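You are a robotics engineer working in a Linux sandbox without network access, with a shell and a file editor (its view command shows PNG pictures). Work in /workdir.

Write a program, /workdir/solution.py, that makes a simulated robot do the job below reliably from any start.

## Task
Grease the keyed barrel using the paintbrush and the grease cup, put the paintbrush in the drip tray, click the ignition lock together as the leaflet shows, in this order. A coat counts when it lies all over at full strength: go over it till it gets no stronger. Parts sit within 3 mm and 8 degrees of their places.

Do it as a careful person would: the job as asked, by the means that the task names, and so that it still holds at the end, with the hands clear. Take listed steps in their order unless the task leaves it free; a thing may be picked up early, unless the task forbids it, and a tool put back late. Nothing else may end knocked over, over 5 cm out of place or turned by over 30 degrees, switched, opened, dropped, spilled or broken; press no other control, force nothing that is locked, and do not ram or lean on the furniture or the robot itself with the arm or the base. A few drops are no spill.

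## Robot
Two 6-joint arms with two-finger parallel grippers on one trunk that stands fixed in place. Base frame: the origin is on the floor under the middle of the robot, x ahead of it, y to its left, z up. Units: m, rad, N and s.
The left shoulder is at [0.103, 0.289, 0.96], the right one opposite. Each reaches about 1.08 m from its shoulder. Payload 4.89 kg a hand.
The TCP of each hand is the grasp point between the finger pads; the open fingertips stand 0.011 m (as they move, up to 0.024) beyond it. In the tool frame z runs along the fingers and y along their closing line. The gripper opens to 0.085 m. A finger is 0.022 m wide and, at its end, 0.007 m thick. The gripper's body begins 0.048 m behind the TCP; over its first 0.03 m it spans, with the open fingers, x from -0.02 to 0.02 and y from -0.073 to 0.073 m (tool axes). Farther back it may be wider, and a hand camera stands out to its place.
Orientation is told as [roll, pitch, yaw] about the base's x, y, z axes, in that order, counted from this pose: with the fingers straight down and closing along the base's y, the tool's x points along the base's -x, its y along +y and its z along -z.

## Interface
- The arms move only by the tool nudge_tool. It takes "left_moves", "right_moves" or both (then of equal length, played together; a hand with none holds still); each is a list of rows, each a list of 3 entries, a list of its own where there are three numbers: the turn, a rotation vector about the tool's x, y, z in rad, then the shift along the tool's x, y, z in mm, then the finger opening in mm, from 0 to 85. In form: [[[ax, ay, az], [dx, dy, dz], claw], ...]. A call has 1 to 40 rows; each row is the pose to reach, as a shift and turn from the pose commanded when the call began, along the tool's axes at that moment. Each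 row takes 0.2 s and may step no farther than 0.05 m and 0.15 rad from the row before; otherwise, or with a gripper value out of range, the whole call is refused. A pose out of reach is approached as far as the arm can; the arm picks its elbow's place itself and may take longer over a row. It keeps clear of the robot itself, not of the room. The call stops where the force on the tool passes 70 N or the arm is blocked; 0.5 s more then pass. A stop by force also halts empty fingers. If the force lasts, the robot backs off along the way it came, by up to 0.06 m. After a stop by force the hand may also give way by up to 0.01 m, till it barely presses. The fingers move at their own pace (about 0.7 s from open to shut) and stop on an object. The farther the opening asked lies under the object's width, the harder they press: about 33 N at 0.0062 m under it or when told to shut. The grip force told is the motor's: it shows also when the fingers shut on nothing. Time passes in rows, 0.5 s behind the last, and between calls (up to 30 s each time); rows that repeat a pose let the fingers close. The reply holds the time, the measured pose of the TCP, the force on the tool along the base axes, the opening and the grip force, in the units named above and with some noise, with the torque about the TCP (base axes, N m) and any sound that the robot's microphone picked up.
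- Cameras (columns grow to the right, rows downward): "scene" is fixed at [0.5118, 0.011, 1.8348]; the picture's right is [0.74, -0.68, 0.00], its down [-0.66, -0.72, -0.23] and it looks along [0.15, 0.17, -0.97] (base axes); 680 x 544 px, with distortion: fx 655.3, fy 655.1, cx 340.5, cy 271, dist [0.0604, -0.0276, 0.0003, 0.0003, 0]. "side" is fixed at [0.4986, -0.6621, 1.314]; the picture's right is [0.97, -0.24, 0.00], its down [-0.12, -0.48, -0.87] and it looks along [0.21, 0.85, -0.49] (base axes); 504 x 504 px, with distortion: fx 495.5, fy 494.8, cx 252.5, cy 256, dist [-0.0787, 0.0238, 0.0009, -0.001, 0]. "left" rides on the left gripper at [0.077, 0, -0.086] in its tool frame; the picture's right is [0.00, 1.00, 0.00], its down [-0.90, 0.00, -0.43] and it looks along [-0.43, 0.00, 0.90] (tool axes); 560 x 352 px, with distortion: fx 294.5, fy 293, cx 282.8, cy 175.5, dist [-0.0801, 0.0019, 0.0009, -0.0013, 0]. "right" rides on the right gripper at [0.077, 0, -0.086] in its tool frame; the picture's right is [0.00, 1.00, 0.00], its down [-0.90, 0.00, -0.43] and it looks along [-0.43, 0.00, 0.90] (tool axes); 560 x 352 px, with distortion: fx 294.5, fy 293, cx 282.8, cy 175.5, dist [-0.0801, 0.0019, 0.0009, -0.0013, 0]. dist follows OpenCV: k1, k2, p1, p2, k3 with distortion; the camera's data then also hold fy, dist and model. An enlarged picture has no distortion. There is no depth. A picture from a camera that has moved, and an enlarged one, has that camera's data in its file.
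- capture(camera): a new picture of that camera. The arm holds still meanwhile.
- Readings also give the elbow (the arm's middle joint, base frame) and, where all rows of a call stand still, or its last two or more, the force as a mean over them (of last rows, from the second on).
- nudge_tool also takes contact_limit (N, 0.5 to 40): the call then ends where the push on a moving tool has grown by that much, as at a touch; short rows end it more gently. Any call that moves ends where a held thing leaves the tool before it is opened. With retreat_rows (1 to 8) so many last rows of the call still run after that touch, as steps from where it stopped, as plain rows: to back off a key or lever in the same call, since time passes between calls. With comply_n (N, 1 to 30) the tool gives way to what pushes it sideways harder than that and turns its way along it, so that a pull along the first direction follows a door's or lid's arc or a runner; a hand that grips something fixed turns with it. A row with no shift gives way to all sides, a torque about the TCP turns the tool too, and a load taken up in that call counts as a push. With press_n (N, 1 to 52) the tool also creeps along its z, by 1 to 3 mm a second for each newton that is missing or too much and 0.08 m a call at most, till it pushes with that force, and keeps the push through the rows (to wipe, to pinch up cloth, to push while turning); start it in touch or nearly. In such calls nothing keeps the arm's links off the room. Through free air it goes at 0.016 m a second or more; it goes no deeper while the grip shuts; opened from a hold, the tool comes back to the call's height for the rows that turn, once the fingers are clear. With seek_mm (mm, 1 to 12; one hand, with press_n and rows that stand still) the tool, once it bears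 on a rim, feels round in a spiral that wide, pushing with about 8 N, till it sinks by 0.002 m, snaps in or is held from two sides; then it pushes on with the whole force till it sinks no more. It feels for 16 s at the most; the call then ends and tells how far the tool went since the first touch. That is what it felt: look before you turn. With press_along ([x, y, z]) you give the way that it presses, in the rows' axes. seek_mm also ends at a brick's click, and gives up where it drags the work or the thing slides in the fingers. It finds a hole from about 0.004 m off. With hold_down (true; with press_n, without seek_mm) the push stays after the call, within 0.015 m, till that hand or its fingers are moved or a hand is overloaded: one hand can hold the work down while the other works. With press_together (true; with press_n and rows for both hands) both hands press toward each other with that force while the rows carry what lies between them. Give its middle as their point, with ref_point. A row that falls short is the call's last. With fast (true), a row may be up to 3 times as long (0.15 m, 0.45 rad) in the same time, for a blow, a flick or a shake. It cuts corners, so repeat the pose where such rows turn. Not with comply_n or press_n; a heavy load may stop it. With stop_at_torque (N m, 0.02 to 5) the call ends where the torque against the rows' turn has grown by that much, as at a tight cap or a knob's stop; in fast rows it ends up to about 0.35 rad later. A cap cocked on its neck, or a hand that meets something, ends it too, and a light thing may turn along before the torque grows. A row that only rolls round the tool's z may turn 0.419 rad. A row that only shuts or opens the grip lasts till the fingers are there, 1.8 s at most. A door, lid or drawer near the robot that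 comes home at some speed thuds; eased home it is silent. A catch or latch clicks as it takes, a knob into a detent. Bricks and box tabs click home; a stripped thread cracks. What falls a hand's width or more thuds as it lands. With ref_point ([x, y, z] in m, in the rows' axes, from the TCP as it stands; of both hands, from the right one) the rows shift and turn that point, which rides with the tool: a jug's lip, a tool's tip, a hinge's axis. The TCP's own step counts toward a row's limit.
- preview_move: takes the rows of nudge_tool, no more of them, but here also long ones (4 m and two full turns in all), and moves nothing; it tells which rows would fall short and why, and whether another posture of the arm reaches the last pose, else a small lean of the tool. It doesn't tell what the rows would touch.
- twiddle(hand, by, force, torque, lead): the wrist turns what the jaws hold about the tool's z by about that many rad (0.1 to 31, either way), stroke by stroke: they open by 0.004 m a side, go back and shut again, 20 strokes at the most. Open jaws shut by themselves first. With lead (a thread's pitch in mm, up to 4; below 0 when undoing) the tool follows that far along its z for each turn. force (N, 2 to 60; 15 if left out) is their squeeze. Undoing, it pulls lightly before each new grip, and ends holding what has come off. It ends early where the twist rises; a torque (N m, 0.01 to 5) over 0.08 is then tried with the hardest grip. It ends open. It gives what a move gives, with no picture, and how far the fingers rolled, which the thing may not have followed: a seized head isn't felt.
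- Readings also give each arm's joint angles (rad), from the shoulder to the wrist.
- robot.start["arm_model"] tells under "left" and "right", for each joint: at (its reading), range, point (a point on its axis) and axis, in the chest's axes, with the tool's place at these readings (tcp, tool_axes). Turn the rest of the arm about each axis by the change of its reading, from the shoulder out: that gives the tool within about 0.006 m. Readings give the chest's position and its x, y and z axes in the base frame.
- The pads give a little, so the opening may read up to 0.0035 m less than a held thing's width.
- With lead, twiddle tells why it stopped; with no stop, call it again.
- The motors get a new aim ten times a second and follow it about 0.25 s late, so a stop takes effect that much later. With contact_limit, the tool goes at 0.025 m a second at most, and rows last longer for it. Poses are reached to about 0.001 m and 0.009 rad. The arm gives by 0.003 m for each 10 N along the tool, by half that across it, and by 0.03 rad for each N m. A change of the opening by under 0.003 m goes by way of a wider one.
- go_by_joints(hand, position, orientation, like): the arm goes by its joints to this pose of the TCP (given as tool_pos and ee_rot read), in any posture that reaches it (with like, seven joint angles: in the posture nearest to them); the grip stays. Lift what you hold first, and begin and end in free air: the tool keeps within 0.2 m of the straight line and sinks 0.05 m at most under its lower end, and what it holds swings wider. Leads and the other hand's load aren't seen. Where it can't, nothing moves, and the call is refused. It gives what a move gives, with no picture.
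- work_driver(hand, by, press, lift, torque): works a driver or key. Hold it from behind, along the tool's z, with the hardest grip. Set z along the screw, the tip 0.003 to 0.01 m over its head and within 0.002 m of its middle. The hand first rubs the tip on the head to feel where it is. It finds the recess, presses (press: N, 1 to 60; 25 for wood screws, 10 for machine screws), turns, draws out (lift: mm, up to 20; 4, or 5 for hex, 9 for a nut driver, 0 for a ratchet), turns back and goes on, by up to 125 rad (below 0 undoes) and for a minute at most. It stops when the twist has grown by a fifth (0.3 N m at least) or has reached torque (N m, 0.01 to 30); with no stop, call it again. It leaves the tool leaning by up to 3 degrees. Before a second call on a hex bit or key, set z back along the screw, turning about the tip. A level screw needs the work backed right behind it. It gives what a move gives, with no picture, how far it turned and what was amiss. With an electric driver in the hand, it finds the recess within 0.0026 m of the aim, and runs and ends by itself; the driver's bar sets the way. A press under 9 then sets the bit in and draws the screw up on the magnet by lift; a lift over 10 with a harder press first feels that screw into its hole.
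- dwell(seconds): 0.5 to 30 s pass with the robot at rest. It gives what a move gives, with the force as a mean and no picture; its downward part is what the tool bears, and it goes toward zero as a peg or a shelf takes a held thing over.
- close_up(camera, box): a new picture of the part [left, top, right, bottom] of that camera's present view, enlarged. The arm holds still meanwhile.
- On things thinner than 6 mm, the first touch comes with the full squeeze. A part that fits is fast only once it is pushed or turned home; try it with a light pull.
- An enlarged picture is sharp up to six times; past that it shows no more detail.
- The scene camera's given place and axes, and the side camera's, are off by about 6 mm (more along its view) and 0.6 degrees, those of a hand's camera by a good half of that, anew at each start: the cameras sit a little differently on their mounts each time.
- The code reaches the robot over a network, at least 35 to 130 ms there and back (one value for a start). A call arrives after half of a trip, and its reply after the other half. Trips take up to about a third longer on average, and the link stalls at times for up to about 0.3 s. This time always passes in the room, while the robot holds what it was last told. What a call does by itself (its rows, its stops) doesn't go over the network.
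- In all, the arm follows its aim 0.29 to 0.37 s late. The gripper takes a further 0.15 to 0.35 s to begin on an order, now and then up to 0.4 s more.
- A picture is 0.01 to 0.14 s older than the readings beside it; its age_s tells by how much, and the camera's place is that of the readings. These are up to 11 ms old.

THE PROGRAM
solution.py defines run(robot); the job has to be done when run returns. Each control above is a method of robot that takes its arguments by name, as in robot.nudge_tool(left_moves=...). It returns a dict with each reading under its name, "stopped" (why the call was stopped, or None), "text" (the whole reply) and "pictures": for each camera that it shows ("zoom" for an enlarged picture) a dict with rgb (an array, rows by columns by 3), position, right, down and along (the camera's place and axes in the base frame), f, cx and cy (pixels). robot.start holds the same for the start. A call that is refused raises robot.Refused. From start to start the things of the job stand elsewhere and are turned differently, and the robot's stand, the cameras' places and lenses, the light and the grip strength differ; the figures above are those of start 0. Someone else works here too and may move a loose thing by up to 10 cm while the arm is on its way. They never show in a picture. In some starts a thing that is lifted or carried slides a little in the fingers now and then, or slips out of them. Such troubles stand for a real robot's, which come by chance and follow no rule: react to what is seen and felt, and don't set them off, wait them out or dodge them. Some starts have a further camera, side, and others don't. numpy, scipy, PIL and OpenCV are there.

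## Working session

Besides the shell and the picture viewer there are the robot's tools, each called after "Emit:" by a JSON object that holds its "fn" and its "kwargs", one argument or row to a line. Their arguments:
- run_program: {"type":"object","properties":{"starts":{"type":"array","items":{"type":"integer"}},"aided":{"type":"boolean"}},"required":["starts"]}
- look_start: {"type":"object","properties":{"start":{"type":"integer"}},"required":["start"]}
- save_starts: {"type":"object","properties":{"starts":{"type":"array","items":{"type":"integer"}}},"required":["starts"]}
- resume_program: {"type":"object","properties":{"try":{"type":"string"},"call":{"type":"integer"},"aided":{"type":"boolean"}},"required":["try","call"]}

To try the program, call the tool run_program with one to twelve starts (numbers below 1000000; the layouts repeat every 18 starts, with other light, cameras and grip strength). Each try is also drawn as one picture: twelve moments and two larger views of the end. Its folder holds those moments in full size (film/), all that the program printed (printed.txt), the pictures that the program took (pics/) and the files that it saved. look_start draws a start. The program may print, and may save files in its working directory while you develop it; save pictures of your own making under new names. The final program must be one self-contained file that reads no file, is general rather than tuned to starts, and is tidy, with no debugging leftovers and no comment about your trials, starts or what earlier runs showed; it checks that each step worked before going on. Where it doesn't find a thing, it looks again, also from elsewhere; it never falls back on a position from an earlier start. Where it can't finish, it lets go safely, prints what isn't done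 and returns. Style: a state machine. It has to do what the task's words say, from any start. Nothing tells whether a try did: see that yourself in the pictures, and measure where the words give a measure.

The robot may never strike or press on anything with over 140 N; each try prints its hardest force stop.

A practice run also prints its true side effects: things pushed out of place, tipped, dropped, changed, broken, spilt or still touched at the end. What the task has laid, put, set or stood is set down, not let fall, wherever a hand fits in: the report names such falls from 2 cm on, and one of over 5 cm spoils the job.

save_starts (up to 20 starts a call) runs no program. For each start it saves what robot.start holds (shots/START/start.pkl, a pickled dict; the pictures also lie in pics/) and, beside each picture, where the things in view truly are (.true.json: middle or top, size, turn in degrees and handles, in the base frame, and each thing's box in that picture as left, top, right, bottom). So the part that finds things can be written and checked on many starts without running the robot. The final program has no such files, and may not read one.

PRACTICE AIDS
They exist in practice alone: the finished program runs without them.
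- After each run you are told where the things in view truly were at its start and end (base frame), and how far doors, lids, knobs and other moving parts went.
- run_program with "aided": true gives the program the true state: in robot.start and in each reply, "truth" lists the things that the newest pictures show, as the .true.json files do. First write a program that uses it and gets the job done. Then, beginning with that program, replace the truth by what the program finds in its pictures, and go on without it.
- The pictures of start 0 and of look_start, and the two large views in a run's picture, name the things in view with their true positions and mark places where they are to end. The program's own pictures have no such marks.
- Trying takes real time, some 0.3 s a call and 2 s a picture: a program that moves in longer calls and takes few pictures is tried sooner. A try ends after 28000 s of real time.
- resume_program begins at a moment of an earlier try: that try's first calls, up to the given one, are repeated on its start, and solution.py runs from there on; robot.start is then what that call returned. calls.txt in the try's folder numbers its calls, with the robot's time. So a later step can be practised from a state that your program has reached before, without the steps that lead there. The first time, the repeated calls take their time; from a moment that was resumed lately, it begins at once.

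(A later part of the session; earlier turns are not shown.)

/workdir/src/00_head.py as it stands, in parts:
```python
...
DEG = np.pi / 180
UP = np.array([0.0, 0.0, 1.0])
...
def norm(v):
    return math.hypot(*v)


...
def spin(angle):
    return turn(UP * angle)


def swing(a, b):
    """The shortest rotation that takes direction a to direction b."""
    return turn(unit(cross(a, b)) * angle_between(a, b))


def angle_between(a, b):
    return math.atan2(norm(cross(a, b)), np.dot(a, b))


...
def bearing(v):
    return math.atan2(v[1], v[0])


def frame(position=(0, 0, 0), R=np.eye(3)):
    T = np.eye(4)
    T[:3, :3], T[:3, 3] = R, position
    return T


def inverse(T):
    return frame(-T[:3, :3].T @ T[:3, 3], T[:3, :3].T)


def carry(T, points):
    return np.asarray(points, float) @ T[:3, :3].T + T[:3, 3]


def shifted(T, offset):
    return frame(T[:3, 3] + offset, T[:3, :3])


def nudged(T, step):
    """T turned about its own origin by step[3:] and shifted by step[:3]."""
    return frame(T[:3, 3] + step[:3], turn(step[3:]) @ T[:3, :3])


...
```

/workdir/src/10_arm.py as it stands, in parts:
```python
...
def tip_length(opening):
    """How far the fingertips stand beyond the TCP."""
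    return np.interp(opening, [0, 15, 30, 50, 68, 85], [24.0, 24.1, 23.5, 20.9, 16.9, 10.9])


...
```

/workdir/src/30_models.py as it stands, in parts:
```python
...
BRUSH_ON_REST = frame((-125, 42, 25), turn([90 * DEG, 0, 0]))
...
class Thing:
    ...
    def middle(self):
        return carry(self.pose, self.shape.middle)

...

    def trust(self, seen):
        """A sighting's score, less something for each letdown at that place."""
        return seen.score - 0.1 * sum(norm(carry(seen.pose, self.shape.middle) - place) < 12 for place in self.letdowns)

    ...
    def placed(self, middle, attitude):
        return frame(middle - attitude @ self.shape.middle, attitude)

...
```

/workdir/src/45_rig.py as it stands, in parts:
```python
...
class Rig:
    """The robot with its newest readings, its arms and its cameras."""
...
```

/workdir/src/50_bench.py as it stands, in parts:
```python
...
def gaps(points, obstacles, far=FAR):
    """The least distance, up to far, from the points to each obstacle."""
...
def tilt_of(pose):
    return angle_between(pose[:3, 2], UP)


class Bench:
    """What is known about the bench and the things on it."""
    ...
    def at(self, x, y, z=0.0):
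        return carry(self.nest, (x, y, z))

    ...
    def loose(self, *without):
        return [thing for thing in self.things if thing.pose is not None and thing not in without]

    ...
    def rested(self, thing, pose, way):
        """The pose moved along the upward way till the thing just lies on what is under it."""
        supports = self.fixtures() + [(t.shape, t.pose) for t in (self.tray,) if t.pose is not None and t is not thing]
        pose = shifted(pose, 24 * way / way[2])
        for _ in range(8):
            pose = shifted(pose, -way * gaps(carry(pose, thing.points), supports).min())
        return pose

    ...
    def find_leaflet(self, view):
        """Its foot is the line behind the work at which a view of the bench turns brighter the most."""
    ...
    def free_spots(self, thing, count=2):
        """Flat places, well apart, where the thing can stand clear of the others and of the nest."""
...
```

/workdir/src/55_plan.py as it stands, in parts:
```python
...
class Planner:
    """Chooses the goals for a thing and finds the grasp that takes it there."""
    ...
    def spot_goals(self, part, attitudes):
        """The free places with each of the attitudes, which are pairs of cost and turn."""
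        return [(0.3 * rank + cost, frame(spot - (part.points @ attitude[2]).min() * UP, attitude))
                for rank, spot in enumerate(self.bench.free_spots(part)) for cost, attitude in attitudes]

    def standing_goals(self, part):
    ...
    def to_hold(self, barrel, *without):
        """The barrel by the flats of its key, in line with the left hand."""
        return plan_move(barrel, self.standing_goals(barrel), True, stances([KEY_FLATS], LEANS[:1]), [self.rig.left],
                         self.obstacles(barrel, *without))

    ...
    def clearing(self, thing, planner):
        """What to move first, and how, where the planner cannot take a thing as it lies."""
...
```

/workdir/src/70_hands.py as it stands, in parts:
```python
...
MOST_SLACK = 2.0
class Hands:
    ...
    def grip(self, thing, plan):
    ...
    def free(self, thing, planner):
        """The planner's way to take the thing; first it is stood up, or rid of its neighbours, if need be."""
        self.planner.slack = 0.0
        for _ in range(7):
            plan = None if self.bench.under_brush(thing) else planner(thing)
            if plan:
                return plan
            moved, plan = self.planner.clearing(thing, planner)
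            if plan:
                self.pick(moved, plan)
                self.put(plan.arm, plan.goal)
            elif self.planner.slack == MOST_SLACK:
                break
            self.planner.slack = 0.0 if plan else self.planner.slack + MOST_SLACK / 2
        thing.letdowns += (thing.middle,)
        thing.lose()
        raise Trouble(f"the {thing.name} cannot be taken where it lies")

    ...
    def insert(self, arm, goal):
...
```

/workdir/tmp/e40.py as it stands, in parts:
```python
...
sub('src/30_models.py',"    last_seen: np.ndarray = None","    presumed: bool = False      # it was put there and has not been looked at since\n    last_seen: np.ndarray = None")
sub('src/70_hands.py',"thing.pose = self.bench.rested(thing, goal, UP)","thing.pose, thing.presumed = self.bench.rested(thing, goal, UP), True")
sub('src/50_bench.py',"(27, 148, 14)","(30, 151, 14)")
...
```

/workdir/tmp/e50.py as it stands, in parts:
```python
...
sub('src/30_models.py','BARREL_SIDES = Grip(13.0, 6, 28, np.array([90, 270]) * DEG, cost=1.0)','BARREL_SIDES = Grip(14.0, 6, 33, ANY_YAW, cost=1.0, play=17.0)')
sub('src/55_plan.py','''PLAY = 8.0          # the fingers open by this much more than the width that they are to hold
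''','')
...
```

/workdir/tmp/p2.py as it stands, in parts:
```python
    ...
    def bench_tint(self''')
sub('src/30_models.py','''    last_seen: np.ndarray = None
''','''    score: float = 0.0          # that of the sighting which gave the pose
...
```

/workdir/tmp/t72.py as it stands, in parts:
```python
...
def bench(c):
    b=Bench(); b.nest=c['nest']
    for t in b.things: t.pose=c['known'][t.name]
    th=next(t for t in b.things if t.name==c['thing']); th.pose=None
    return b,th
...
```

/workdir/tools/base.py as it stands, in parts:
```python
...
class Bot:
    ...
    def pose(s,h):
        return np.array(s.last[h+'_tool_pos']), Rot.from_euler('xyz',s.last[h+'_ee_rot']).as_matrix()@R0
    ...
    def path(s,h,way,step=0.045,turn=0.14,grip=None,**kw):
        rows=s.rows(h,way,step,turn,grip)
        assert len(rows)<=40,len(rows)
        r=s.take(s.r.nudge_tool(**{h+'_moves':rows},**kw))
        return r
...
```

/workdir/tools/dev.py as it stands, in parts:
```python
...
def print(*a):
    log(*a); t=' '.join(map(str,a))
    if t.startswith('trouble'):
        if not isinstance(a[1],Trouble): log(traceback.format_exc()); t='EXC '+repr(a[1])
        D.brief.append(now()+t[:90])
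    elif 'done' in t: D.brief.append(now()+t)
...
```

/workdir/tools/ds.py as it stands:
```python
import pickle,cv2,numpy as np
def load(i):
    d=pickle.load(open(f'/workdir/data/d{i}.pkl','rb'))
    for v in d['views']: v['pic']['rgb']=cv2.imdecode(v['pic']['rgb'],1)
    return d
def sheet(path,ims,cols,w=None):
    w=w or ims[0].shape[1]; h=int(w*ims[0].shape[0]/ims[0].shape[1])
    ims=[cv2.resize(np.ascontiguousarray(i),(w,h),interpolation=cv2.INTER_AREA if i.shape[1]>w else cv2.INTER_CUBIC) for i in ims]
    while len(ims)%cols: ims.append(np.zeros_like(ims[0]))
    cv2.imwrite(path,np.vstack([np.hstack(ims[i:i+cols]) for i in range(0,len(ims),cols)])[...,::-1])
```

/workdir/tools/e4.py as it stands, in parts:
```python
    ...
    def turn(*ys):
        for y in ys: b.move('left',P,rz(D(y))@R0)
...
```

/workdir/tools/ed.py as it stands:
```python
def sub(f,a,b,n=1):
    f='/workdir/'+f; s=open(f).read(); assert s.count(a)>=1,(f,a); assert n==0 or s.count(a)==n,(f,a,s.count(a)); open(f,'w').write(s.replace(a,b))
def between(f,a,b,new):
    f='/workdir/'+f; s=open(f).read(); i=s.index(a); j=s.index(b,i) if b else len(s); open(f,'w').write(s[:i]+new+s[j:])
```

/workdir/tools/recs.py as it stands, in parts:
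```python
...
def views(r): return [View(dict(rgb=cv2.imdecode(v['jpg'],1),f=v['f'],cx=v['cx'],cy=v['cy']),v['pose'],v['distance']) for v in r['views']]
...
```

```bash
cd /workdir; cp data/plain_r35.py solution.py; cut -c1-220 runs/038_start141/log.txt
```

```text
 608.6 #0      609 s  ORIENT
 630.0 #10     cal left [715.9  82.8 740.1] 0.30 [-0.1  6.9 -0.9]
 648.7 #18     cal right [716.   82.9 739.7] 0.11 [ 0.1  7.  -1.3]
 648.7 #18     649 s  SURVEY
 665.3 #29     inspect grease cup [ -10.6 -174.7    2.2] t0 y1 s0.84 raw0.84 guess[ -10.5 -174.4   25.8] | err[-0.6  0.2  2.1] Tt0 Ty34.0
 681.3 #34     inspect drip tray [145.7 -54.4   0.7] t0 y3 s0.84 raw0.84 guess[147.  -54.1   6.1] | err[ 0.6 -0.5  1.6] Tt0 Ty-87.0
 694.5 #38     inspect paintbrush [-125.2   45.8   26.8] t90 y-0 s0.82 raw0.82 guess[-124.3  -85.9   25.1] | err[-0.3 -0.9  0.8] Tt42 Ty90.0
 705.3 #42     inspect switch base [-19.1 334.9  -0.5] t1 y-54 s0.68 raw0.68 guess[-24.6 337.7  11.5] | err[ 0.4 -0.2 -0.3] Tt0 Ty-145.0
 717.5 #46     inspect contact rotor [-144.1  152.5   -0.3] t0 y0 s0.86 raw0.86 guess[-143.5  150.3    8.9] | err[-0.1  0.3 -0.4] Tt0 Ty48.0
 726.7 #50     inspect detent ring [  7.8 268.8  -0.8] t1 y0 s0.94 raw0.94 guess[  6.6 266.3   4. ] | err[ 0.7 -0.3 -0.9] Tt0 Ty-30.0
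 737.7 #54     inspect ignition housing [129.2 171.3  -0.2] t0 y6 s0.65 raw0.65 guess[127.5 169.4  20.7] | err[ 0.2  0.1 -0.4] Tt0 Ty-84.0
 748.9 #58     inspect face cap [-33.6 177.6   8.1] t1 y-154 s0.89 raw0.89 guess[-34.6 175.1  13.4] | err[0.2 0.5 0.5] Tt0 Ty-135.0
 758.2 #62     inspect keyed barrel [-163.4   59.3    8.2] t92 y164 s0.54 raw0.54 guess[-152.8   87.7   18. ] | err[ 0.3  0.6 -0.2] Tt94 Ty-165.0
 758.2 #62     758 s  MAKE_READY
 758.2 #62     grip keyed barrel right c5.6 w13.6 a65 z13 lean27 goal [-125.9  249.6    0. ] t0 y100
 774.3 #65     refine keyed barrel [-163.4   59.7    8.2] t92 y164 s0.61 d[-0.   0.4  0. ][ 0.1 -0.  -0.5] | err[ 0.5  0.9 -0.1] Tt94 Ty-165.0
 780.9 #69     gripped w=12.7 f=44
 789.6 #72      feel right free [-125.5  249.9    8.2] t0 y100 F[-0.2  0.5 -1.2] left [-0.3 -0.3 -0.1]
 794.8 #75     weigh keyed barrel [-126.1  250.1    7.6] t1 y99 s0.49 v2 tool d[ 0.6  0.1 -0.3][0.6 1.3 0.9] | err[ 0.5 -0.3 -0.1] Tt1 Ty8.0
 796.3 #76      lined up [-125.6  249.1    7.9] t0 y99 goal [-125.9  249.6    0. ] t0 y100
 799.1 #77       ~ ['stopped in row 11 (right hand): the force on the tool changed by as much as was asked; the commanded pose now ']
 799.1 #77      feel right touched [-125.6  249.3    0.3] t0 y99 F[0.6 0.4 0.9] left [ -0.3   0.2 -10.3]
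 799.1 #77      let go right w=12.7
 818.7 #87     inspect keyed barrel [-126.   249.4    0.5] t0 y99 s0.64 raw0.64 guess[-125.6  249.2   29.7] | err[-0.1  0.1 -0.2] Tt0 Ty8.0
 818.7 #87     819 s  TAKE_BRUSH
```

```bash
cd /workdir; cat tools/lib.py tools/recs.py | head -90; head -50 tmp/t16.py; awk '$2>690 && $2<1370' runs/035_start141/calls.txt | awk '{printf "%s:%s%s ", $1,$2,substr($4,1,1)}'
```

```text
import glob,sys,time
for _f in sorted(glob.glob('/workdir/src/*.py')): exec(compile(open(_f).read(),_f,'exec'))
from ds import *
np.set_printoptions(precision=2,suppress=True,linewidth=170)
def overlay(view,shape,pose,im=None,col=(255,0,0),scale=2,screens=()):
    if im is None: im=cv2.resize(view.rgb.astype(np.uint8),None,fx=scale,fy=scale,interpolation=cv2.INTER_CUBIC)
    p,a=view.edges(shape,pose,screens)
    for u in (view.project(p)+.5)*scale-.5: cv2.circle(im,(int(u[0]*8),int(u[1]*8)),8,col,-1,cv2.LINE_AA,3)
    return im
def told_mount(d,s):
    st=d['start']; R=Rotation.from_euler('xyz',st[s+'_ee_rot']).as_matrix()@FINGERS_DOWN
    return inverse(frame(1000*np.array(st[s+'_tool_pos']),R))@camera_pose(st['pictures'][s])
def truth0(d): return {t['name']:t for t in d['start']['truth']}
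def calib(d,s):
    vs=[v for v in d['views'] if v['cam']==s and v['tag']=='nest']; m0=told_mount(d,s)
    views=[View(v['pic'],v['tool']@m0,215) for v in vs]
    b=1000*np.array(vs[0]['truth']['paintbrush']['centre'])
    g=frame(b+[124,78,-25])
    m,n,q=calibrate(views,m0,g)
    for v in views: v.pose=v.pose@inverse(m0)@m
    return m,n,q,views,m0,b
def groups(shape):
    out=[]
    for kind,ps in (('S',shape.solids),('H',shape.hollows),('M',shape.marks)):
        for k,p in enumerate(ps):
            if isinstance(p,Round):
                for z in sorted({p.low,p.high}): out.append(('c',f'{kind}{k} r{p.radius_at(z):.1f} z{z} at{p.at}',p,z))
                if kind=='S': out.append(('f',f'{kind}{k} flank r{p.radius}',p,None))
            else:
                cs=np.unique(np.array(list(itertools.product(*p.limits.T)),float),axis=0)
                for a,b in itertools.combinations(cs,2):
                    if np.count_nonzero(a-b)==1:
                        ax=int(np.nonzero(a-b)[0][0]); out.append(('l',f'{kind}{k} '+' '.join(f"{'xyz'[j]}={a[j]}" for j in range(3) if j!=ax),a,ax))
    return out
def dims(shape,items,reach=1.0):
    """items: (view,pose). regress the displacement of every edge"""
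    P,A,O,W=[],[],[],[]
    for v,pose in items:
        p,a,o,w=v.match(shape,pose,reach); P.append(carry(inverse(pose),p)); A.append(a@pose[:3,:3]); O.append(o); W.append(w)
    P,A,O,W=map(np.concatenate,(P,A,O,W))
    for kind,name,p,e in groups(shape):
        if kind in 'cf':
            rad=P[:,:2]-p.at; r=np.linalg.norm(rad,axis=1); ar=np.sum(A[:,:2]*rad,1)/np.maximum(r,1e-6)
            if kind=='c': m=(abs(r-p.radius_at(e))<.01)&(abs(P[:,2]-e)<.01); J=np.c_[ar,A[:,2]]; lab='dr dz'
            else: m=(abs(r-p.radius_at(P[:,2]))<.01)&(P[:,2]>p.low+.05)&(P[:,2]<p.high-.05); J=ar[:,None]; lab='dr'
        else:
            o=[j for j in range(3) if j!=e]; m=np.all(abs(P[:,o]-p[o])<.01,axis=1); J=A[:,o]; lab=' '.join('d'+'xyz'[j] for j in o)
        if m.sum()<30: continue
        x=solve(J[m],O[m],W[m],.3,np.eye(J.shape[1])*.5,np.zeros(J.shape[1])); res=O[m]-J[m]@x
        print(f'{name:36s} n={m.sum():6d} w={W[m].mean():.2f} {lab}={x} inl={np.sum(W[m]*(abs(res)<.25))/W[m].sum():.2f}')
import os
SH={'switch base':'BASE','contact rotor':'ROTOR','detent ring':'RING','ignition housing':'HOUSING','face cap':'CAP','keyed barrel':'BARREL'}
def mounts(i,d):
    f=f'/workdir/data/cal{i}.pkl'
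    if not os.path.exists(f):
        out={}
        for s in('left','right'):
            m,n,q,views,m0,b=calib(d,s); out[s]=(m,n,m0)
        pickle.dump(out,open(f,'wb'))
    return pickle.load(open(f,'rb'))
def hand_views(i,d,tag,dist=210):
    c=mounts(i,d)
    return [View(v['pic'],v['tool']@c[v['cam']][0],dist) for v in d['views'] if v['tag']==tag and v['cam']!='scene']
def final_truth(d): return d['views'][-1]['truth']
def true_pose(t):
    n=t['name']; c=1000*np.array(t['centre']); y=t['yaw']*DEG; h=1000*t['size'][2]
    y+={'switch base':np.pi/2,'ignition housing':np.pi/2,'keyed barrel':np.pi/2}.get(n,0)
    if n=='switch base': c=c+level(y)*7.4
    return frame(c-UP*h/2,spin(y))
def crop(im,view,pt,half,scale=2):
    u=(view.project(pt)*scale).astype(int); h=int(half*scale*view.f/norm(pt-view.eye))
    return cv2.resize(cv2.getRectSubPix(im,(2*h,2*h),(float(u[0]),float(u[1]))),(440,440),interpolation=cv2.INTER_AREA)
def true_nest(d): return 1000*np.array(final_truth(d)['paintbrush']['centre'])+[124.95,76.9,-25]
def tiles(d): return [View(v['pic'],camera_pose(v['pic']),1100) for v in d['views'] if v['tag']=='tile']
import sys,pickle,glob,time,types
for _f in sorted(glob.glob('/workdir/src/*.py')): exec(compile(open(_f).read(),_f,'exec'))
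np.set_printoptions(precision=1,suppress=True,linewidth=200)
def views(r): return [View(dict(rgb=cv2.imdecode(v['jpg'],1),f=v['f'],cx=v['cx'],cy=v['cy']),v['pose'],v['distance']) for v in r['views']]
def recs(tags,runs='r2[6-9]',only=None):
    for f in sorted(glob.glob(f'/workdir/data/{runs}/rec*.pkl')):
        name=f.split('/')[-2]+'/'+f.split('rec')[-1][:-4]
        if only and name not in only: continue
        for r in pickle.load(open(f,'rb')):
            if any(r['tag'].startswith(t) for t in tags): yield name,r
def world(r):
    b=Bench(); b.nest=r['nest']
    for t in b.things: t.pose=r['known'][t.name]
    for p in b.parts:
        if b.seated(p): b.fitted.append(p)
        else: break
import sys; sys.path.insert(0,'/workdir/tools')
from lib import *
class Rb:
    def __init__(s,st): s.start=st
def desc(p,th):
    if p is None: return 'NONE'
    h=inverse(th.pose)@p.grasp; tips=carry(h,[0,0,tip_length(p.grip.width)]); H=p.goal@h
    return f"{p.arm.side[0]} c{p.cost:.1f} w{p.grip.width:.0f} a{angle_between(h[:3,2],-UP)/DEG:.0f} z{tips[2]:.0f} s{angle_between(p.grasp[:3,2],-UP)/DEG:.0f} g{tilt_of(p.goal)/DEG:.0f}"
def solve_(th,planner):
    global line
    line+=f' | {th.name[-4:]} '
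    for k in range(4):
        p=planner(th); line+=desc(p,th) if p else ''
        if p: return p
        o=P.in_the_way(th,planner) or th
        p=P.to_spot(o); line+=f'[stage {o.name[-4:]} '+desc(p,o)+'] '
        if p is None: return
        o.pose=p.goal
        if tilt_of(p.goal)<.6: o.pose=b.rested(o,frame(p.goal[:3,3],swing(p.goal[:3,2],UP)@p.goal[:3,:3]),UP)
for i in map(int,sys.argv[1:]):
    d=pickle.load(open(f'data/d{i}.pkl','rb')); rig=Rig(Rb(d['start'])); b=Bench(); b.nest=frame(true_nest(d)); P=Planner(rig,b)
    for th,p in zip(b.things,pickle.load(open(f'data/scan{i}.pkl','rb'))): th.pose=p
    for th,p in zip(b.parts,pickle.load(open(f'data/close{i}.pkl','rb'))): th.pose=shifted(p,UP*.4)
    b.brush.pose=b.nest@BRUSH_ON_REST; t0=time.time(); line=f'{i:2d} '
    p=solve_(b.barrel,P.to_hold); b.barrel.pose=None
    q=solve_(b.brush,P.to_paint)
    if q: line+=f' lift{q.goal[2,3]-b.tray.pose[2,3]-8.4:.0f} tip{-q.goal[1,2]:.0f}'; b.brush.pose=b.rested(b.brush,q.goal,UP)
    b.barrel.pose=p.goal; line+=f' spot{(p.goal[:3,3]-b.nest[:3,3]).round()}'
    for th in b.parts:
        p=solve_(th,P.to_seat)
        if p is None: break
        th.pose=p.goal; b.fitted.append(th)
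    print(line,f'{time.time()-t0:.0f}s',flush=True)
256:697.0n 257:697.1c 258:698.2n 259:701.1n 260:702.5n 261:703.4n 262:704.8n 263:706.8n 264:708.3n 265:713.9n 266:714.0c 267:714.0c 268:715.4n 269:718.0n 270:719.5n 271:720.5n 272:722.0n 273:727.7n 274:731.0n 275:731.1c 276:735.3n 277:735.3c 278:755.8n 279:755.8c 280:757.0n 281:760.0n 282:761.5n 283:762.5n 284:764.0n 285:766.0n 286:767.3n 287:772.9n 288:773.0c 289:773.1c 290:774.4n 291:776.9n 292:778.5n 293:779.4n 294:780.9n 295:786.6n 296:789.9n 297:790.0c 298:794.2n 299:794.2c 300:815.2n 301:815.2c 302:816.4n 303:819.4n 304:820.9n 305:821.9n 306:823.4n 307:825.4n 308:826.7n 309:832.4n 310:832.5c 311:832.5c 312:833.9n 313:836.4n 314:837.8n 315:838.7n 316:840.1n 317:845.7n 318:849.0n 319:849.2c 320:853.4n 321:853.5c 322:873.9n 323:874.0c 324:875.1n 325:878.0n 326:879.6n 327:880.5n 328:881.9n 329:883.8n 330:885.2n 331:890.8n 332:890.9c 333:891.0c 334:892.3n 335:894.8n 336:896.1n 337:897.1n 338:898.5n 339:904.1n 340:905.0n 341:906.0n 342:909.4n 343:909.5c 344:913.6n 345:913.7c 346:932.6n 347:932.7c 348:933.9n 349:936.8n 350:938.4n 351:939.3n 352:940.7n 353:942.6n 354:944.2n 355:949.8n 356:950.8n 357:951.7n 358:951.9c 359:951.9c 360:953.3n 361:955.9n 362:957.5n 363:958.4n 364:960.0n 365:965.6n 366:969.0n 367:969.0c 368:973.2n 369:973.3c 370:979.5n 371:980.8n 372:984.2n 373:984.2c 374:984.3c 375:984.4c 376:984.5c 377:984.6c 378:984.7c 379:991.5n 380:991.5c 381:995.7n 382:995.8c 383:1017.3n 384:1017.3c 385:1018.4n 386:1021.4n 387:1022.3n 388:1023.3n 389:1024.8n 390:1025.8n 391:1027.2n 392:1029.1n 393:1030.7n 394:1036.3n 395:1036.3c 396:1036.4c 397:1037.8n 398:1040.3n 399:1041.7n 400:1042.6n 401:1044.0n 402:1049.6n 403:1053.0n 404:1053.0c 405:1057.2n 406:1057.3c 407:1077.2n 408:1077.3c 409:1078.4n 410:1081.3n 411:1082.9n 412:1083.8n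 413:1085.4n 414:1087.3n 415:1088.7n 416:1094.3n 417:1094.4c 418:1094.4c 419:1095.8n 420:1098.4n 421:1100.0n 422:1100.9n 423:1102.5n 424:1108.1n 425:1111.5n 426:1111.5c 427:1115.8n 428:1115.8c 429:1139.4n 430:1139.4c 431:1140.6n 432:1143.5n 433:1145.1n 434:1146.0n 435:1147.6n 436:1149.6n 437:1150.9n 438:1156.5n 439:1156.6c 440:1156.7c 441:1157.9n 442:1158.9n 443:1161.6n 444:1163.1n 445:1164.0n 446:1165.8n 447:1171.4n 448:1174.7n 449:1174.8c 450:1179.0n 451:1179.1c 452:1205.2n 453:1205.2c 454:1206.4n 455:1209.4n 456:1210.9n 457:1211.9n 458:1213.4n 459:1215.4n 460:1217.0n 461:1222.6n 462:1222.7c 463:1222.8c 464:1224.3n 465:1227.0n 466:1228.4n 467:1229.3n 468:1230.9n 469:1236.5n 470:1239.9n 471:1240.0c 472:1244.2n 473:1244.2c 474:1271.4n 475:1271.4c 476:1272.6n 477:1275.5n 478:1277.1n 479:1278.0n 480:1279.6n 481:1281.6n 482:1282.5n 483:1283.8n 484:1287.4n 485:1287.5c 486:1287.5c 487:1287.7c 488:1287.8c 489:1287.8c 490:1287.9c 491:1295.2n 492:1295.2c 493:1299.4n 494:1299.5c 495:1316.8n 496:1316.9c 497:1318.0n 498:1321.0n 499:1322.6n 500:1323.5n 501:1324.9n 502:1330.9n 503:1332.3n 504:1337.9n 505:1338.0c 506:1338.1c 507:1339.6n 508:1340.6n 509:1343.2n 510:1344.5n 511:1345.5n 512:1346.8n 513:1352.7n 514:1360.0n 515:1360.0c 516:1364.2n 517:1364.3c 
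```

Emit:
{"fn": "save_starts", "kwargs": {
  "starts": [141]
}}

```text
shots/141: start.pkl, pics/000_scene.true.json, pics/000_right.true.json, pics/000_left.true.json, pics/000_side.true.json
```

```bash
cd /workdir; export OMP_NUM_THREADS=1; mkdir -p data/r38; cp runs/038_start141/rec.pkl data/r38/rec141.pkl; sed -n 14,40p tools/recs.py; cat > tmp/t200.py <<'EOF'
import sys; sys.path.insert(0,'/workdir/tools')
from recs import *
class Rb:
    def __init__(s,st): s.start=st
def desc(p,th):
    if p is None: return 'NONE'
    h=inverse(th.pose)@p.grasp; tips=carry(h,[0,0,tip_length(p.grip.width)])
    m=carry(p.goal,th.shape.middle)-b.nest[:3,3]
    return f"{th.name[-4:]} {p.arm.side[0]} c{p.cost:.1f} w{p.grip.width:.0f} a{angle_between(h[:3,2],-UP)/DEG:.0f} z{tips[2]:.0f} s{angle_between(p.grasp[:3,2],-UP)/DEG:.0f} ->({m[0]:.0f},{m[1]:.0f}) t{tilt_of(p.goal)/DEG:.0f} h{bearing(p.goal[:3,2])/DEG:.0f}"
rs=pickle.load(open('data/r38/rec141.pkl','rb')); r=[x for x in rs if x['tag']=='ref_rrel'][0]
rig=Rig(Rb(pickle.load(open('shots/141/start.pkl','rb'))))
print(rig.left.shoulder,rig.right.shoulder)
b=Bench(); b.nest=r['nest']; b.find_leaflet(views([x for x in rs if x['tag']=='over'][0])[0]); P=Planner(rig,b)
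rng=np.random.default_rng(0)
for k in range(10):
    for t in b.things: t.pose=r['known'][t.name]
    th=b.barrel; th.pose=nudged(r['pose'],np.r_[rng.normal(0,.7,3),rng.normal(0,.02,3)]*(k>0)); line=''; t0=time.time()
    for n in range(4):
        if P.to_hold(th): line+='OK'; break
        mv,p=P.clearing(th,P.to_hold); line+='['+desc(p,mv)+'] '
        if not p: break
        mv.pose=p.goal
    print(k,line,f'{time.time()-t0:.0f}s',flush=True)
EOF
python3 tmp/t200.py
```

```text
    for p in b.parts:
        if b.seated(p): b.fitted.append(p)
        else: break
    arms=[types.SimpleNamespace(pose=p,opening=o,load=None) for p,o in r.get('arms',[])]
    th=next((t for t in b.things if t.name[-4:].strip()==r['tag'][4:]),None)
    return b,Eyes(types.SimpleNamespace(arms=arms),b,None),th
def terr(r,th,T):
    t=r['truth'].get(th.name)
    return carry(T,th.shape.middle)-1000*np.array(t['centre']) if t and 'centre' in t else np.full(3,np.nan)
def draw(vs,items,path):
    ims=[]
    for v in vs:
        im=cv2.resize(v.rgb.astype(np.uint8),None,fx=1.25,fy=1.25,interpolation=cv2.INTER_CUBIC)
        for (sh,T,sc),col in zip(items,((255,0,0),(0,255,0),(0,255,255))):
            for u in (v.project(v.edges(sh,T,sc)[0])+.5)*1.25-.5: cv2.circle(im,(int(u[0]*8),int(u[1]*8)),7,col,-1,cv2.LINE_AA,3)
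        ims.append(cv2.resize(im,(700,438)))
    im=np.hstack(ims)[...,::-1]
    if path: cv2.imwrite(path,im)
    return im
[ 60.1 420.1 960. ] [  60.1 -419.9  960. ]
0 [rrel r c5.6 w14 a65 z13 s27 ->(-126,250) t0 h180] OK 6s
1 [rrel l c3.3 w14 a95 z19 s1 ->(-155,250) t90 h180] [rrel l c5.3 w14 a65 z18 s25 ->(-126,250) t0 h90] OK 14s
2 [rrel l c3.4 w14 a95 z19 s2 ->(-155,250) t90 h180] [rrel l c5.3 w14 a65 z18 s25 ->(-126,250) t0 h90] OK 14s
3 [rrel r c5.1 w14 a65 z18 s26 ->(-126,250) t0 h180] OK 4s
4 [rrel l c3.3 w14 a95 z19 s2 ->(-155,250) t90 h180] [rrel l c5.3 w14 a65 z18 s25 ->(-126,250) t0 h90] OK 19s
5 [rrel r c5.5 w14 a65 z13 s27 ->(-126,250) t0 h180] OK 4s
6 [rrel r c4.6 w14 a65 z18 s25 ->(-126,250) t0 h180] OK 3s
7 [rrel r c5.7 w14 a65 z13 s28 ->(-126,250) t0 h180] OK 5s
8 [rrel r c5.8 w14 a65 z13 s29 ->(-126,250) t0 h180] OK 6s
9 [rrel r c5.0 w14 a65 z18 s26 ->(-126,250) t0 h180] OK 5s
```

```bash
cd /workdir; export OMP_NUM_THREADS=1; sed -n 1,14p tmp/t200.py > tmp/t201.py; cat >> tmp/t201.py <<'EOF'
th=b.barrel
for k in range(8):
    for t in b.things: t.pose=r['known'][t.name]
    R=spin(np.pi-bearing(r['pose'][:3,2]))@r['pose'][:3,:3]
    th.pose=th.placed(np.r_[b.at(-155,250)[:2],carry(r['pose'],th.shape.middle)[2]],R)
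    th.pose=nudged(th.pose,np.r_[rng.normal(0,.5,3),rng.normal(0,.015,3)]*(k>0)); line=f't{tilt_of(th.pose)/DEG:.1f} '; t0=time.time()
    mv,p=P.clearing(th,P.to_hold); line+='['+desc(p,mv)+'] '
    print(k,line,f'{time.time()-t0:.0f}s',[s-b.nest[:3,3] for s in b.free_spots(th)],flush=True)
EOF
sed -i '/^for k in range(10):/d' tmp/t201.py; python3 tmp/t201.py
```

```text
[ 60.1 420.1 960. ] [  60.1 -419.9  960. ]
0 t92.4 [rrel l c5.6 w14 a65 z13 s27 ->(-126,250) t0 h-90]  4s [array([-125.9,  249.6,    0. ]), array([-126.1,  309.6,    0. ])]
1 t92.9 [rrel l c6.0 w14 a65 z13 s28 ->(-126,250) t0 h90]  4s [array([-125.9,  249.6,    0. ]), array([-126.1,  309.6,    0. ])]
2 t92.8 [rrel l c3.2 w14 a95 z19 s2 ->(-155,250) t90 h180]  10s [array([-125.9,  249.6,    0. ]), array([-126.1,  309.6,    0. ])]
3 t92.9 [rrel l c5.8 w14 a65 z13 s28 ->(-126,250) t0 h90]  5s [array([-125.9,  249.6,    0. ]), array([-126.1,  309.6,    0. ])]
4 t92.8 [rrel l c6.0 w14 a65 z13 s28 ->(-126,250) t0 h90]  4s [array([-125.9,  249.6,    0. ]), array([-126.1,  309.6,    0. ])]
5 t92.2 [rrel l c5.6 w14 a65 z13 s27 ->(-126,250) t0 h90]  3s [array([-125.9,  249.6,    0. ]), array([-126.1,  309.6,    0. ])]
6 t93.5 [rrel l c5.6 w14 a65 z13 s28 ->(-126,250) t0 h90]  3s [array([-125.9,  249.6,    0. ]), array([-126.1,  309.6,    0. ])]
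7 t91.1 [rrel l c5.1 w14 a65 z18 s26 ->(-126,250) t0 h90]  3s [array([-125.9,  249.6,    0. ]), array([-126.1,  309.6,    0. ])]
```

```bash
cd /workdir; export OMP_NUM_THREADS=1; cat > tmp/e202.py <<'EOF'
import sys; sys.path.insert(0,'/workdir/tools')
from ed import sub, between
sub('src/55_plan.py','''        """The free places with each of the attitudes, which are pairs of cost and turn."""
        return [(0.3 * rank + cost, frame(spot - (part.points @ attitude[2]).min() * UP, attitude))
                for rank, spot in enumerate(self.bench.free_spots(part)) for cost, attitude in attitudes]
''','''        """The free places with each of the attitudes, which are pairs of cost and turn; but not as the part is now."""
        goals = [(0.3 * rank + cost, frame(spot - (part.points @ attitude[2]).min() * UP, attitude))
                 for rank, spot in enumerate(self.bench.free_spots(part)) for cost, attitude in attitudes]
        return [(cost, goal) for cost, goal in goals if not part.is_about(goal)]
''')
sub('src/30_models.py','''    def trust(self, seen):''','''    def is_about(self, pose):
        """Whether it rests about at the place of this pose, and points about the same way."""
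        return (self.pose is not None and norm(self.middle - carry(pose, self.shape.middle)) < 20
                and angle_between(self.pose[:3, 2], pose[:3, 2]) < 28 * DEG)

    def trust(self, seen):''')
sub('src/70_hands.py','''            self.planner.slack = 0.0 if plan else self.planner.slack + MOST_SLACK / 2
''','''            cleared = plan and (moved is self.bench.brush or tilt_of(plan.goal) < 50 * DEG)
            self.planner.slack = 0.0 if cleared else min(MOST_SLACK, self.planner.slack + MOST_SLACK / 2)
''')
EOF
python3 tmp/e202.py
cat > tmp/t202.py <<'EOF'
import sys,pickle,glob,time,types
SRC=sys.argv[1]
for _f in sorted(glob.glob(SRC+'/*.py')): exec(compile(open(_f).read(),_f,'exec'))
np.set_printoptions(precision=0,suppress=True)
class Rb:
    def __init__(s,st): s.start=st
def desc(p,th):
    h=inverse(th.pose)@p.grasp; m=carry(p.goal,th.shape.middle)-b.nest[:3,3]
    return f"[{th.name[-4:]} k{P.slack:.0f} {p.arm.side[0]} w{p.grip.width:.0f} a{angle_between(h[:3,2],-UP)/DEG:.0f} ({m[0]:.0f},{m[1]:.0f}) t{tilt_of(p.goal)/DEG:.0f}]"
def lie(th,mid,heading,roll):
    tilt=92.5*DEG if th is b.barrel else 90*DEG
    return b.rested(th,th.placed(mid,spin(heading)@turn([0,tilt,0])@spin(roll)),UP)
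class H(Hands):
    def pick(s,th,p): s.th=th; s.line+=desc(p,th)
    def put(s,arm,goal):
        th=s.th
        if th is b.brush: th.pose=b.rested(th,goal,UP); return
        if tilt_of(goal)<.6: T=b.rested(th,frame(goal[:3,3],swing(goal[:3,2],UP)@goal[:3,:3]),UP)
        elif th is b.barrel: T=lie(th,carry(goal,th.shape.middle),bearing(goal[:3,2]),s.roll)
        else: T=goal
        th.pose=shifted(T,s.bias*UP)
cache={}
for k in range(int(sys.argv[2]),int(sys.argv[3])):
    rng=np.random.default_rng(k); i=k%18
    d=pickle.load(open(f'data/d{i}.pkl','rb')); rig=Rig(Rb(d['start'])); b=Bench()
    b.nest=frame(1000*np.array(d['views'][-1]['truth']['paintbrush']['centre'])+[124.95,76.9,-25]); b.leaflet=frame((190,0,0)); P=Planner(rig,b)
    for th,p in zip(b.things,pickle.load(open(f'data/scan{i}.pkl','rb'))): th.pose=p
    for th,p in zip(b.parts,pickle.load(open(f'data/close{i}.pkl','rb'))): th.pose=shifted(p,UP*.4)
    b.brush.pose=b.nest@BRUSH_ON_REST
    h=H(rig,b,None,None,P); h.bias=rng.uniform(-1.6,.4); h.roll=(90+rng.choice([-15,15]))*DEG; th=b.barrel
    while True:
        mid=b.at(rng.uniform(-180,40),rng.uniform(40,320),10); T=lie(th,mid,rng.uniform(-np.pi,np.pi),h.roll)
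        if gaps(carry(T,th.points),[(o.shape,o.pose) for o in b.loose(th)]).min()>1: break
    th.pose=shifted(T,h.bias*UP); h.line=f'{k} L{i} bias{h.bias:.1f} {(mid-b.nest[:3,3])[:2]} h{bearing(T[:3,2])/DEG:.0f} '; t0=time.time()
    try: h.free(th,P.to_hold); h.line+=' OK'
    except Trouble: h.line+=' FAIL'
    print(h.line,f'{time.time()-t0:.0f}s',flush=True)
EOF
(timeout 560 python3 tmp/t202.py data/src_r35 0 24 > tmp/o_old.txt 2>&1 &) ; timeout 560 python3 tmp/t202.py src 0 36 > tmp/o_new.txt 2>&1; cut -c1-230 tmp/o_old.txt; echo; cut -c1-260 tmp/o_new.txt
```

```text
0 L0 bias-0.3 [-171.   45.] h113 [rrel k0 r w14 a65 (-125,130) t0] OK 4s
1 L1 bias-0.6 [-148.  306.] h-68 [rrel k0 l w14 a65 (-125,130) t0] OK 4s
2 L2 bias-1.1 [-1. 66.] h36 [rrel k0 l w14 a95 (-154,130) t90][rrel k0 l w14 a65 (-125,130) t0] OK 13s
3 L3 bias-1.4 [ -4. 203.] h-146 [rrel k0 l w14 a95 (-64,130) t90][rrel k0 l w23 a65 (-35,130) t0] OK 13s
4 L4 bias0.3 [35. 63.] h39 [rrel k0 l w14 a95 (-64,115) t90][rrel k0 l w14 a65 (-35,115) t0] OK 13s
5 L5 bias0.0 [-96. 154.] h-164 [rrel k0 l w14 a65 (25,205) t0] OK 6s
6 L6 bias-0.5 [-41. 229.] h-61 [rrel k0 l w14 a65 (-125,265) t0] OK 4s
7 L7 bias-0.3 [ -9. 103.] h-72 [rrel k0 l w14 a65 (-20,115) t0] OK 4s
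8 L8 bias-0.9 [-94. 163.] h-46 [rrel k0 l w14 a45 (-20,160) t0] OK 7s
9 L9 bias0.1 [ 21. 281.] h151 [rrel k0 l w14 a65 (-35,115) t0] OK 3s
10 L10 bias0.3 [ 2. 82.] h5 [rrel k0 l w14 a95 (-59,128) t90][rrel k0 l w14 a65 (-35,145) t0] OK 10s
11 L11 bias-1.3 [-48.  48.] h-127 [rrel k0 l w23 a65 (-5,130) t0] OK 7s
12 L12 bias-1.1 [-138.   90.] h-54 [rrel k0 l w14 a65 (-35,145) t0] OK 6s
13 L13 bias0.1 [ 28. 212.] h-179 [rrel k0 l w14 a65 (-125,145) t0] OK 3s
14 L14 bias0.1 [-25. 281.] h51 [rrel k0 l w14 a65 (-35,295) t0] OK 2s
15 L15 bias-0.2 [-104.   53.] h26 [rush k0 l w8 a90 (146,-54) t90][rrel k0 l w14 a65 (-155,55) t0] OK 5s
16 L16 bias-0.5 [-175.  285.] h127 [rrel k0 l w14 a65 (-35,160) t0] OK 4s
17 L17 bias0.1 [-57. 143.] h-103 [rrel k0 l w14 a65 (-35,115) t0] OK 4s
18 L0 bias-0.8 [-118.   63.] h169 [rrel k0 l w14 a95 (-154,130) t90][rrel k0 l w14 a65 (-125,130) t0] OK 15s
19 L1 bias-0.8 [-120.   57.] h-68 [rush k0 r w8 a90 (95,-85) t90][rrel k0 l w14 a65 (-125,115) t0] OK 6s
20 L2 bias-1.0 [-153.  186.] h-33 [rrel k0 l w14 a65 (-125,130) t0] OK 3s
21 L3 bias-0.0 [-24.  65.] h47 [rrel k0 l w14 a65 (-35,130) t0] OK 2s
22 L4 bias-0.9 [ 37. 278.] h121 [rrel k2 l w14 a95 (-64,115) t90][rrel k0 l w14 a65 (-35,115) t0] OK 45s
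23 L5 bias-0.2 [-152.   72.] h55 [rrel k0 l w14 a65 (25,205) t0] OK 5s

0 L0 bias-0.3 [-171.   45.] h113 [rrel k0 r w14 a65 (-125,130) t0] OK 4s
1 L1 bias-0.6 [-148.  306.] h-68 [rrel k0 l w14 a65 (-125,130) t0] OK 4s
2 L2 bias-1.1 [-1. 66.] h36 [rrel k0 l w14 a95 (-154,130) t90][rrel k1 l w14 a65 (-125,130) t0] OK 11s
3 L3 bias-1.4 [ -4. 203.] h-146 [rrel k0 l w14 a95 (-64,130) t90][rrel k1 l w14 a65 (-35,130) t0] OK 12s
4 L4 bias0.3 [35. 63.] h39 [rrel k0 l w14 a95 (-64,115) t90][rrel k1 l w14 a65 (-35,115) t0] OK 17s
5 L5 bias0.0 [-96. 154.] h-164 [rrel k0 l w14 a65 (25,205) t0] OK 6s
6 L6 bias-0.5 [-41. 229.] h-61 [rrel k0 l w14 a65 (-125,265) t0] OK 3s
7 L7 bias-0.3 [ -9. 103.] h-72 [rrel k0 l w14 a65 (-20,115) t0] OK 4s
8 L8 bias-0.9 [-94. 163.] h-46 [rrel k0 l w14 a45 (-20,160) t0] OK 5s
9 L9 bias0.1 [ 21. 281.] h151 [rrel k0 l w14 a65 (-35,115) t0] OK 5s
10 L10 bias0.3 [ 2. 82.] h5 [rrel k0 l w14 a95 (-59,128) t90][rrel k1 l w14 a65 (-35,145) t0] OK 10s
11 L11 bias-1.3 [-48.  48.] h-127 [rrel k0 l w23 a65 (-5,130) t0] OK 6s
12 L12 bias-1.1 [-138.   90.] h-54 [rrel k0 l w14 a65 (-35,145) t0] OK 5s
13 L13 bias0.1 [ 28. 212.] h-179 [rrel k0 l w14 a65 (-125,145) t0] OK 3s
14 L14 bias0.1 [-25. 281.] h51 [rrel k0 l w14 a65 (-35,295) t0] OK 2s
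15 L15 bias-0.2 [-104.   53.] h26 [rush k0 l w8 a90 (146,-54) t90][rrel k0 l w14 a65 (-155,55) t0] OK 5s
16 L16 bias-0.5 [-175.  285.] h127 [rrel k0 l w14 a65 (-35,160) t0] OK 5s
17 L17 bias0.1 [-57. 143.] h-103 [rrel k0 l w14 a65 (-35,115) t0] OK 4s
18 L0 bias-0.8 [-118.   63.] h169 [rrel k0 l w14 a95 (-154,130) t90][rrel k1 l w14 a65 (-125,130) t0] OK 13s
19 L1 bias-0.8 [-120.   57.] h-68 [rush k0 r w8 a90 (95,-85) t90][rrel k0 l w14 a65 (-125,115) t0] OK 4s
20 L2 bias-1.0 [-153.  186.] h-33 [rrel k0 l w14 a65 (-125,130) t0] OK 3s
21 L3 bias-0.0 [-24.  65.] h47 [rrel k0 l w14 a65 (-35,130) t0] OK 3s
22 L4 bias-0.9 [ 37. 278.] h121 [rrel k2 l w14 a95 (-64,115) t90][rrel k2 l w14 a65 (-35,115) t0] OK 43s
23 L5 bias-0.2 [-152.   72.] h55 [rrel k0 l w14 a65 (25,205) t0] OK 4s
24 L6 bias-0.9 [-54. 182.] h23 [rrel k0 l w14 a65 (-125,265) t0] OK 3s
25 L7 bias-1.3 [-138.  317.] h103 [rrel k0 l w14 a65 (-20,115) t0] OK 5s
26 L8 bias-0.6 [-59. 218.] h-119 [rrel k0 r w14 a65 (-20,160) t0] OK 5s
27 L9 bias-0.2 [-153.  131.] h155 [rrel k0 l w14 a95 (-64,115) t90][rrel k1 l w14 a65 (-35,115) t0] OK 18s
28 L10 bias0.1 [-12.  49.] h-162 [rrel k0 l w14 a65 (-35,145) t0] OK 3s
29 L11 bias-1.5 [-66. 114.] h-133 [rrel k0 l w23 a65 (-5,130) t0] OK 5s
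30 L12 bias-1.1 [-160.  206.] h102 [rrel k0 l w14 a65 (-35,145) t0] OK 3s
31 L13 bias0.2 [-32. 172.] h64 [rrel k2 l w23 a95 (-154,145) t90][rrel k2 l w14 a65 (-125,145) t0] OK 38s
32 L14 bias-1.3 [-97. 130.] h67 [rrel k0 l w14 a95 (-64,295) t90][rrel k1 l w14 a65 (-35,295) t0] OK 10s
33 L15 bias-0.7 [ 20. 111.] h32 [rrel k0 l w14 a65 (-125,250) t0] OK 2s
34 L16 bias-1.6 [-127.  222.] h-6 [rrel k0 r w14 a95 (-64,160) t90][rrel k1 l w14 a65 (-35,160) t0] OK 12s
35 L17 bias-0.9 [-180.  167.] h147 [rrel k0 l w14 a65 (-35,115) t0] OK 4s
```

```bash
cd /workdir; export OMP_NUM_THREADS=1; python3 - <<'EOF'
s=open('tmp/t202.py').read()
s=s[:s.index('cache={}')]+'''
rs=pickle.load(open('data/r38/rec141.pkl','rb')); r=[x for x in rs if x['tag']=='ref_rrel'][0]
def lie(th,mid,heading,roll):
    R=spin(heading-bearing(r['pose'][:3,2]))@r['pose'][:3,:3]
    return b.rested(th,th.placed(mid,R),UP)
for bias in (0,-.5,-1,-1.5,-2):
    rig=Rig(Rb(pickle.load(open('shots/141/start.pkl','rb')))); b=Bench(); b.nest=r['nest']; b.leaflet=frame((200,0,0)); P=Planner(rig,b)
    for t in b.things: t.pose=r['known'][t.name]
    h=H(rig,b,None,None,P); h.bias=bias; h.roll=0; th=b.barrel
    th.pose=shifted(lie(th,b.at(-156,87,8),75*DEG,0),bias*UP); h.line=f'bias{bias} z{th.middle[2]-b.nest[2,3]:.1f} '
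    try: h.free(th,P.to_hold); h.line+=' OK'
    except Trouble: h.line+=' FAIL'
    print(h.line,flush=True)
'''
open('tmp/t203.py','w').write(s)
EOF
(timeout 560 python3 tmp/t203.py data/src_r35 > tmp/o_old.txt 2>&1) & timeout 560 python3 tmp/t203.py src > tmp/o_new.txt 2>&1; wait; cut -c1-330 tmp/o_old.txt; echo; cut -c1-330 tmp/o_new.txt
```

```text
bias0 z7.5 [rrel k0 r w14 a65 (-126,250) t0] OK
bias-0.5 z7.0 [rrel k0 r w14 a65 (-126,250) t0] OK
bias-1 z6.5 [rrel k0 r w14 a65 (-126,250) t0] OK
bias-1.5 z6.0 [rrel k0 l w14 a95 (-155,250) t90][rrel k0 l w14 a95 (-155,250) t90][rrel k0 l w14 a95 (-155,250) t90][rrel k0 l w14 a95 (-155,250) t90][rrel k0 l w14 a95 (-155,250) t90][rrel k0 l w14 a95 (-155,250) t90][rrel k0 l w14 a95 (-155,250) t90] FAIL
bias-2 z5.5 [rrel k0 l w14 a95 (-155,250) t90][rrel k0 l w14 a95 (-155,250) t90][rrel k0 l w14 a95 (-155,250) t90][rrel k0 l w14 a95 (-155,250) t90][rrel k0 l w14 a95 (-155,250) t90][rrel k0 l w14 a95 (-155,250) t90][rrel k0 l w14 a95 (-155,250) t90] FAIL

bias0 z7.5 [rrel k0 r w14 a65 (-126,250) t0] OK
bias-0.5 z7.0 [rrel k0 r w14 a65 (-126,250) t0] OK
bias-1 z6.5 [rrel k0 r w14 a65 (-126,250) t0] OK
bias-1.5 z6.0 [rrel k0 l w14 a95 (-155,250) t90][rrel k1 l w14 a65 (-126,250) t0] OK
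bias-2 z5.5 [rrel k0 l w14 a95 (-155,250) t90][rrel k1 l w14 a65 (-126,250) t0] OK
```

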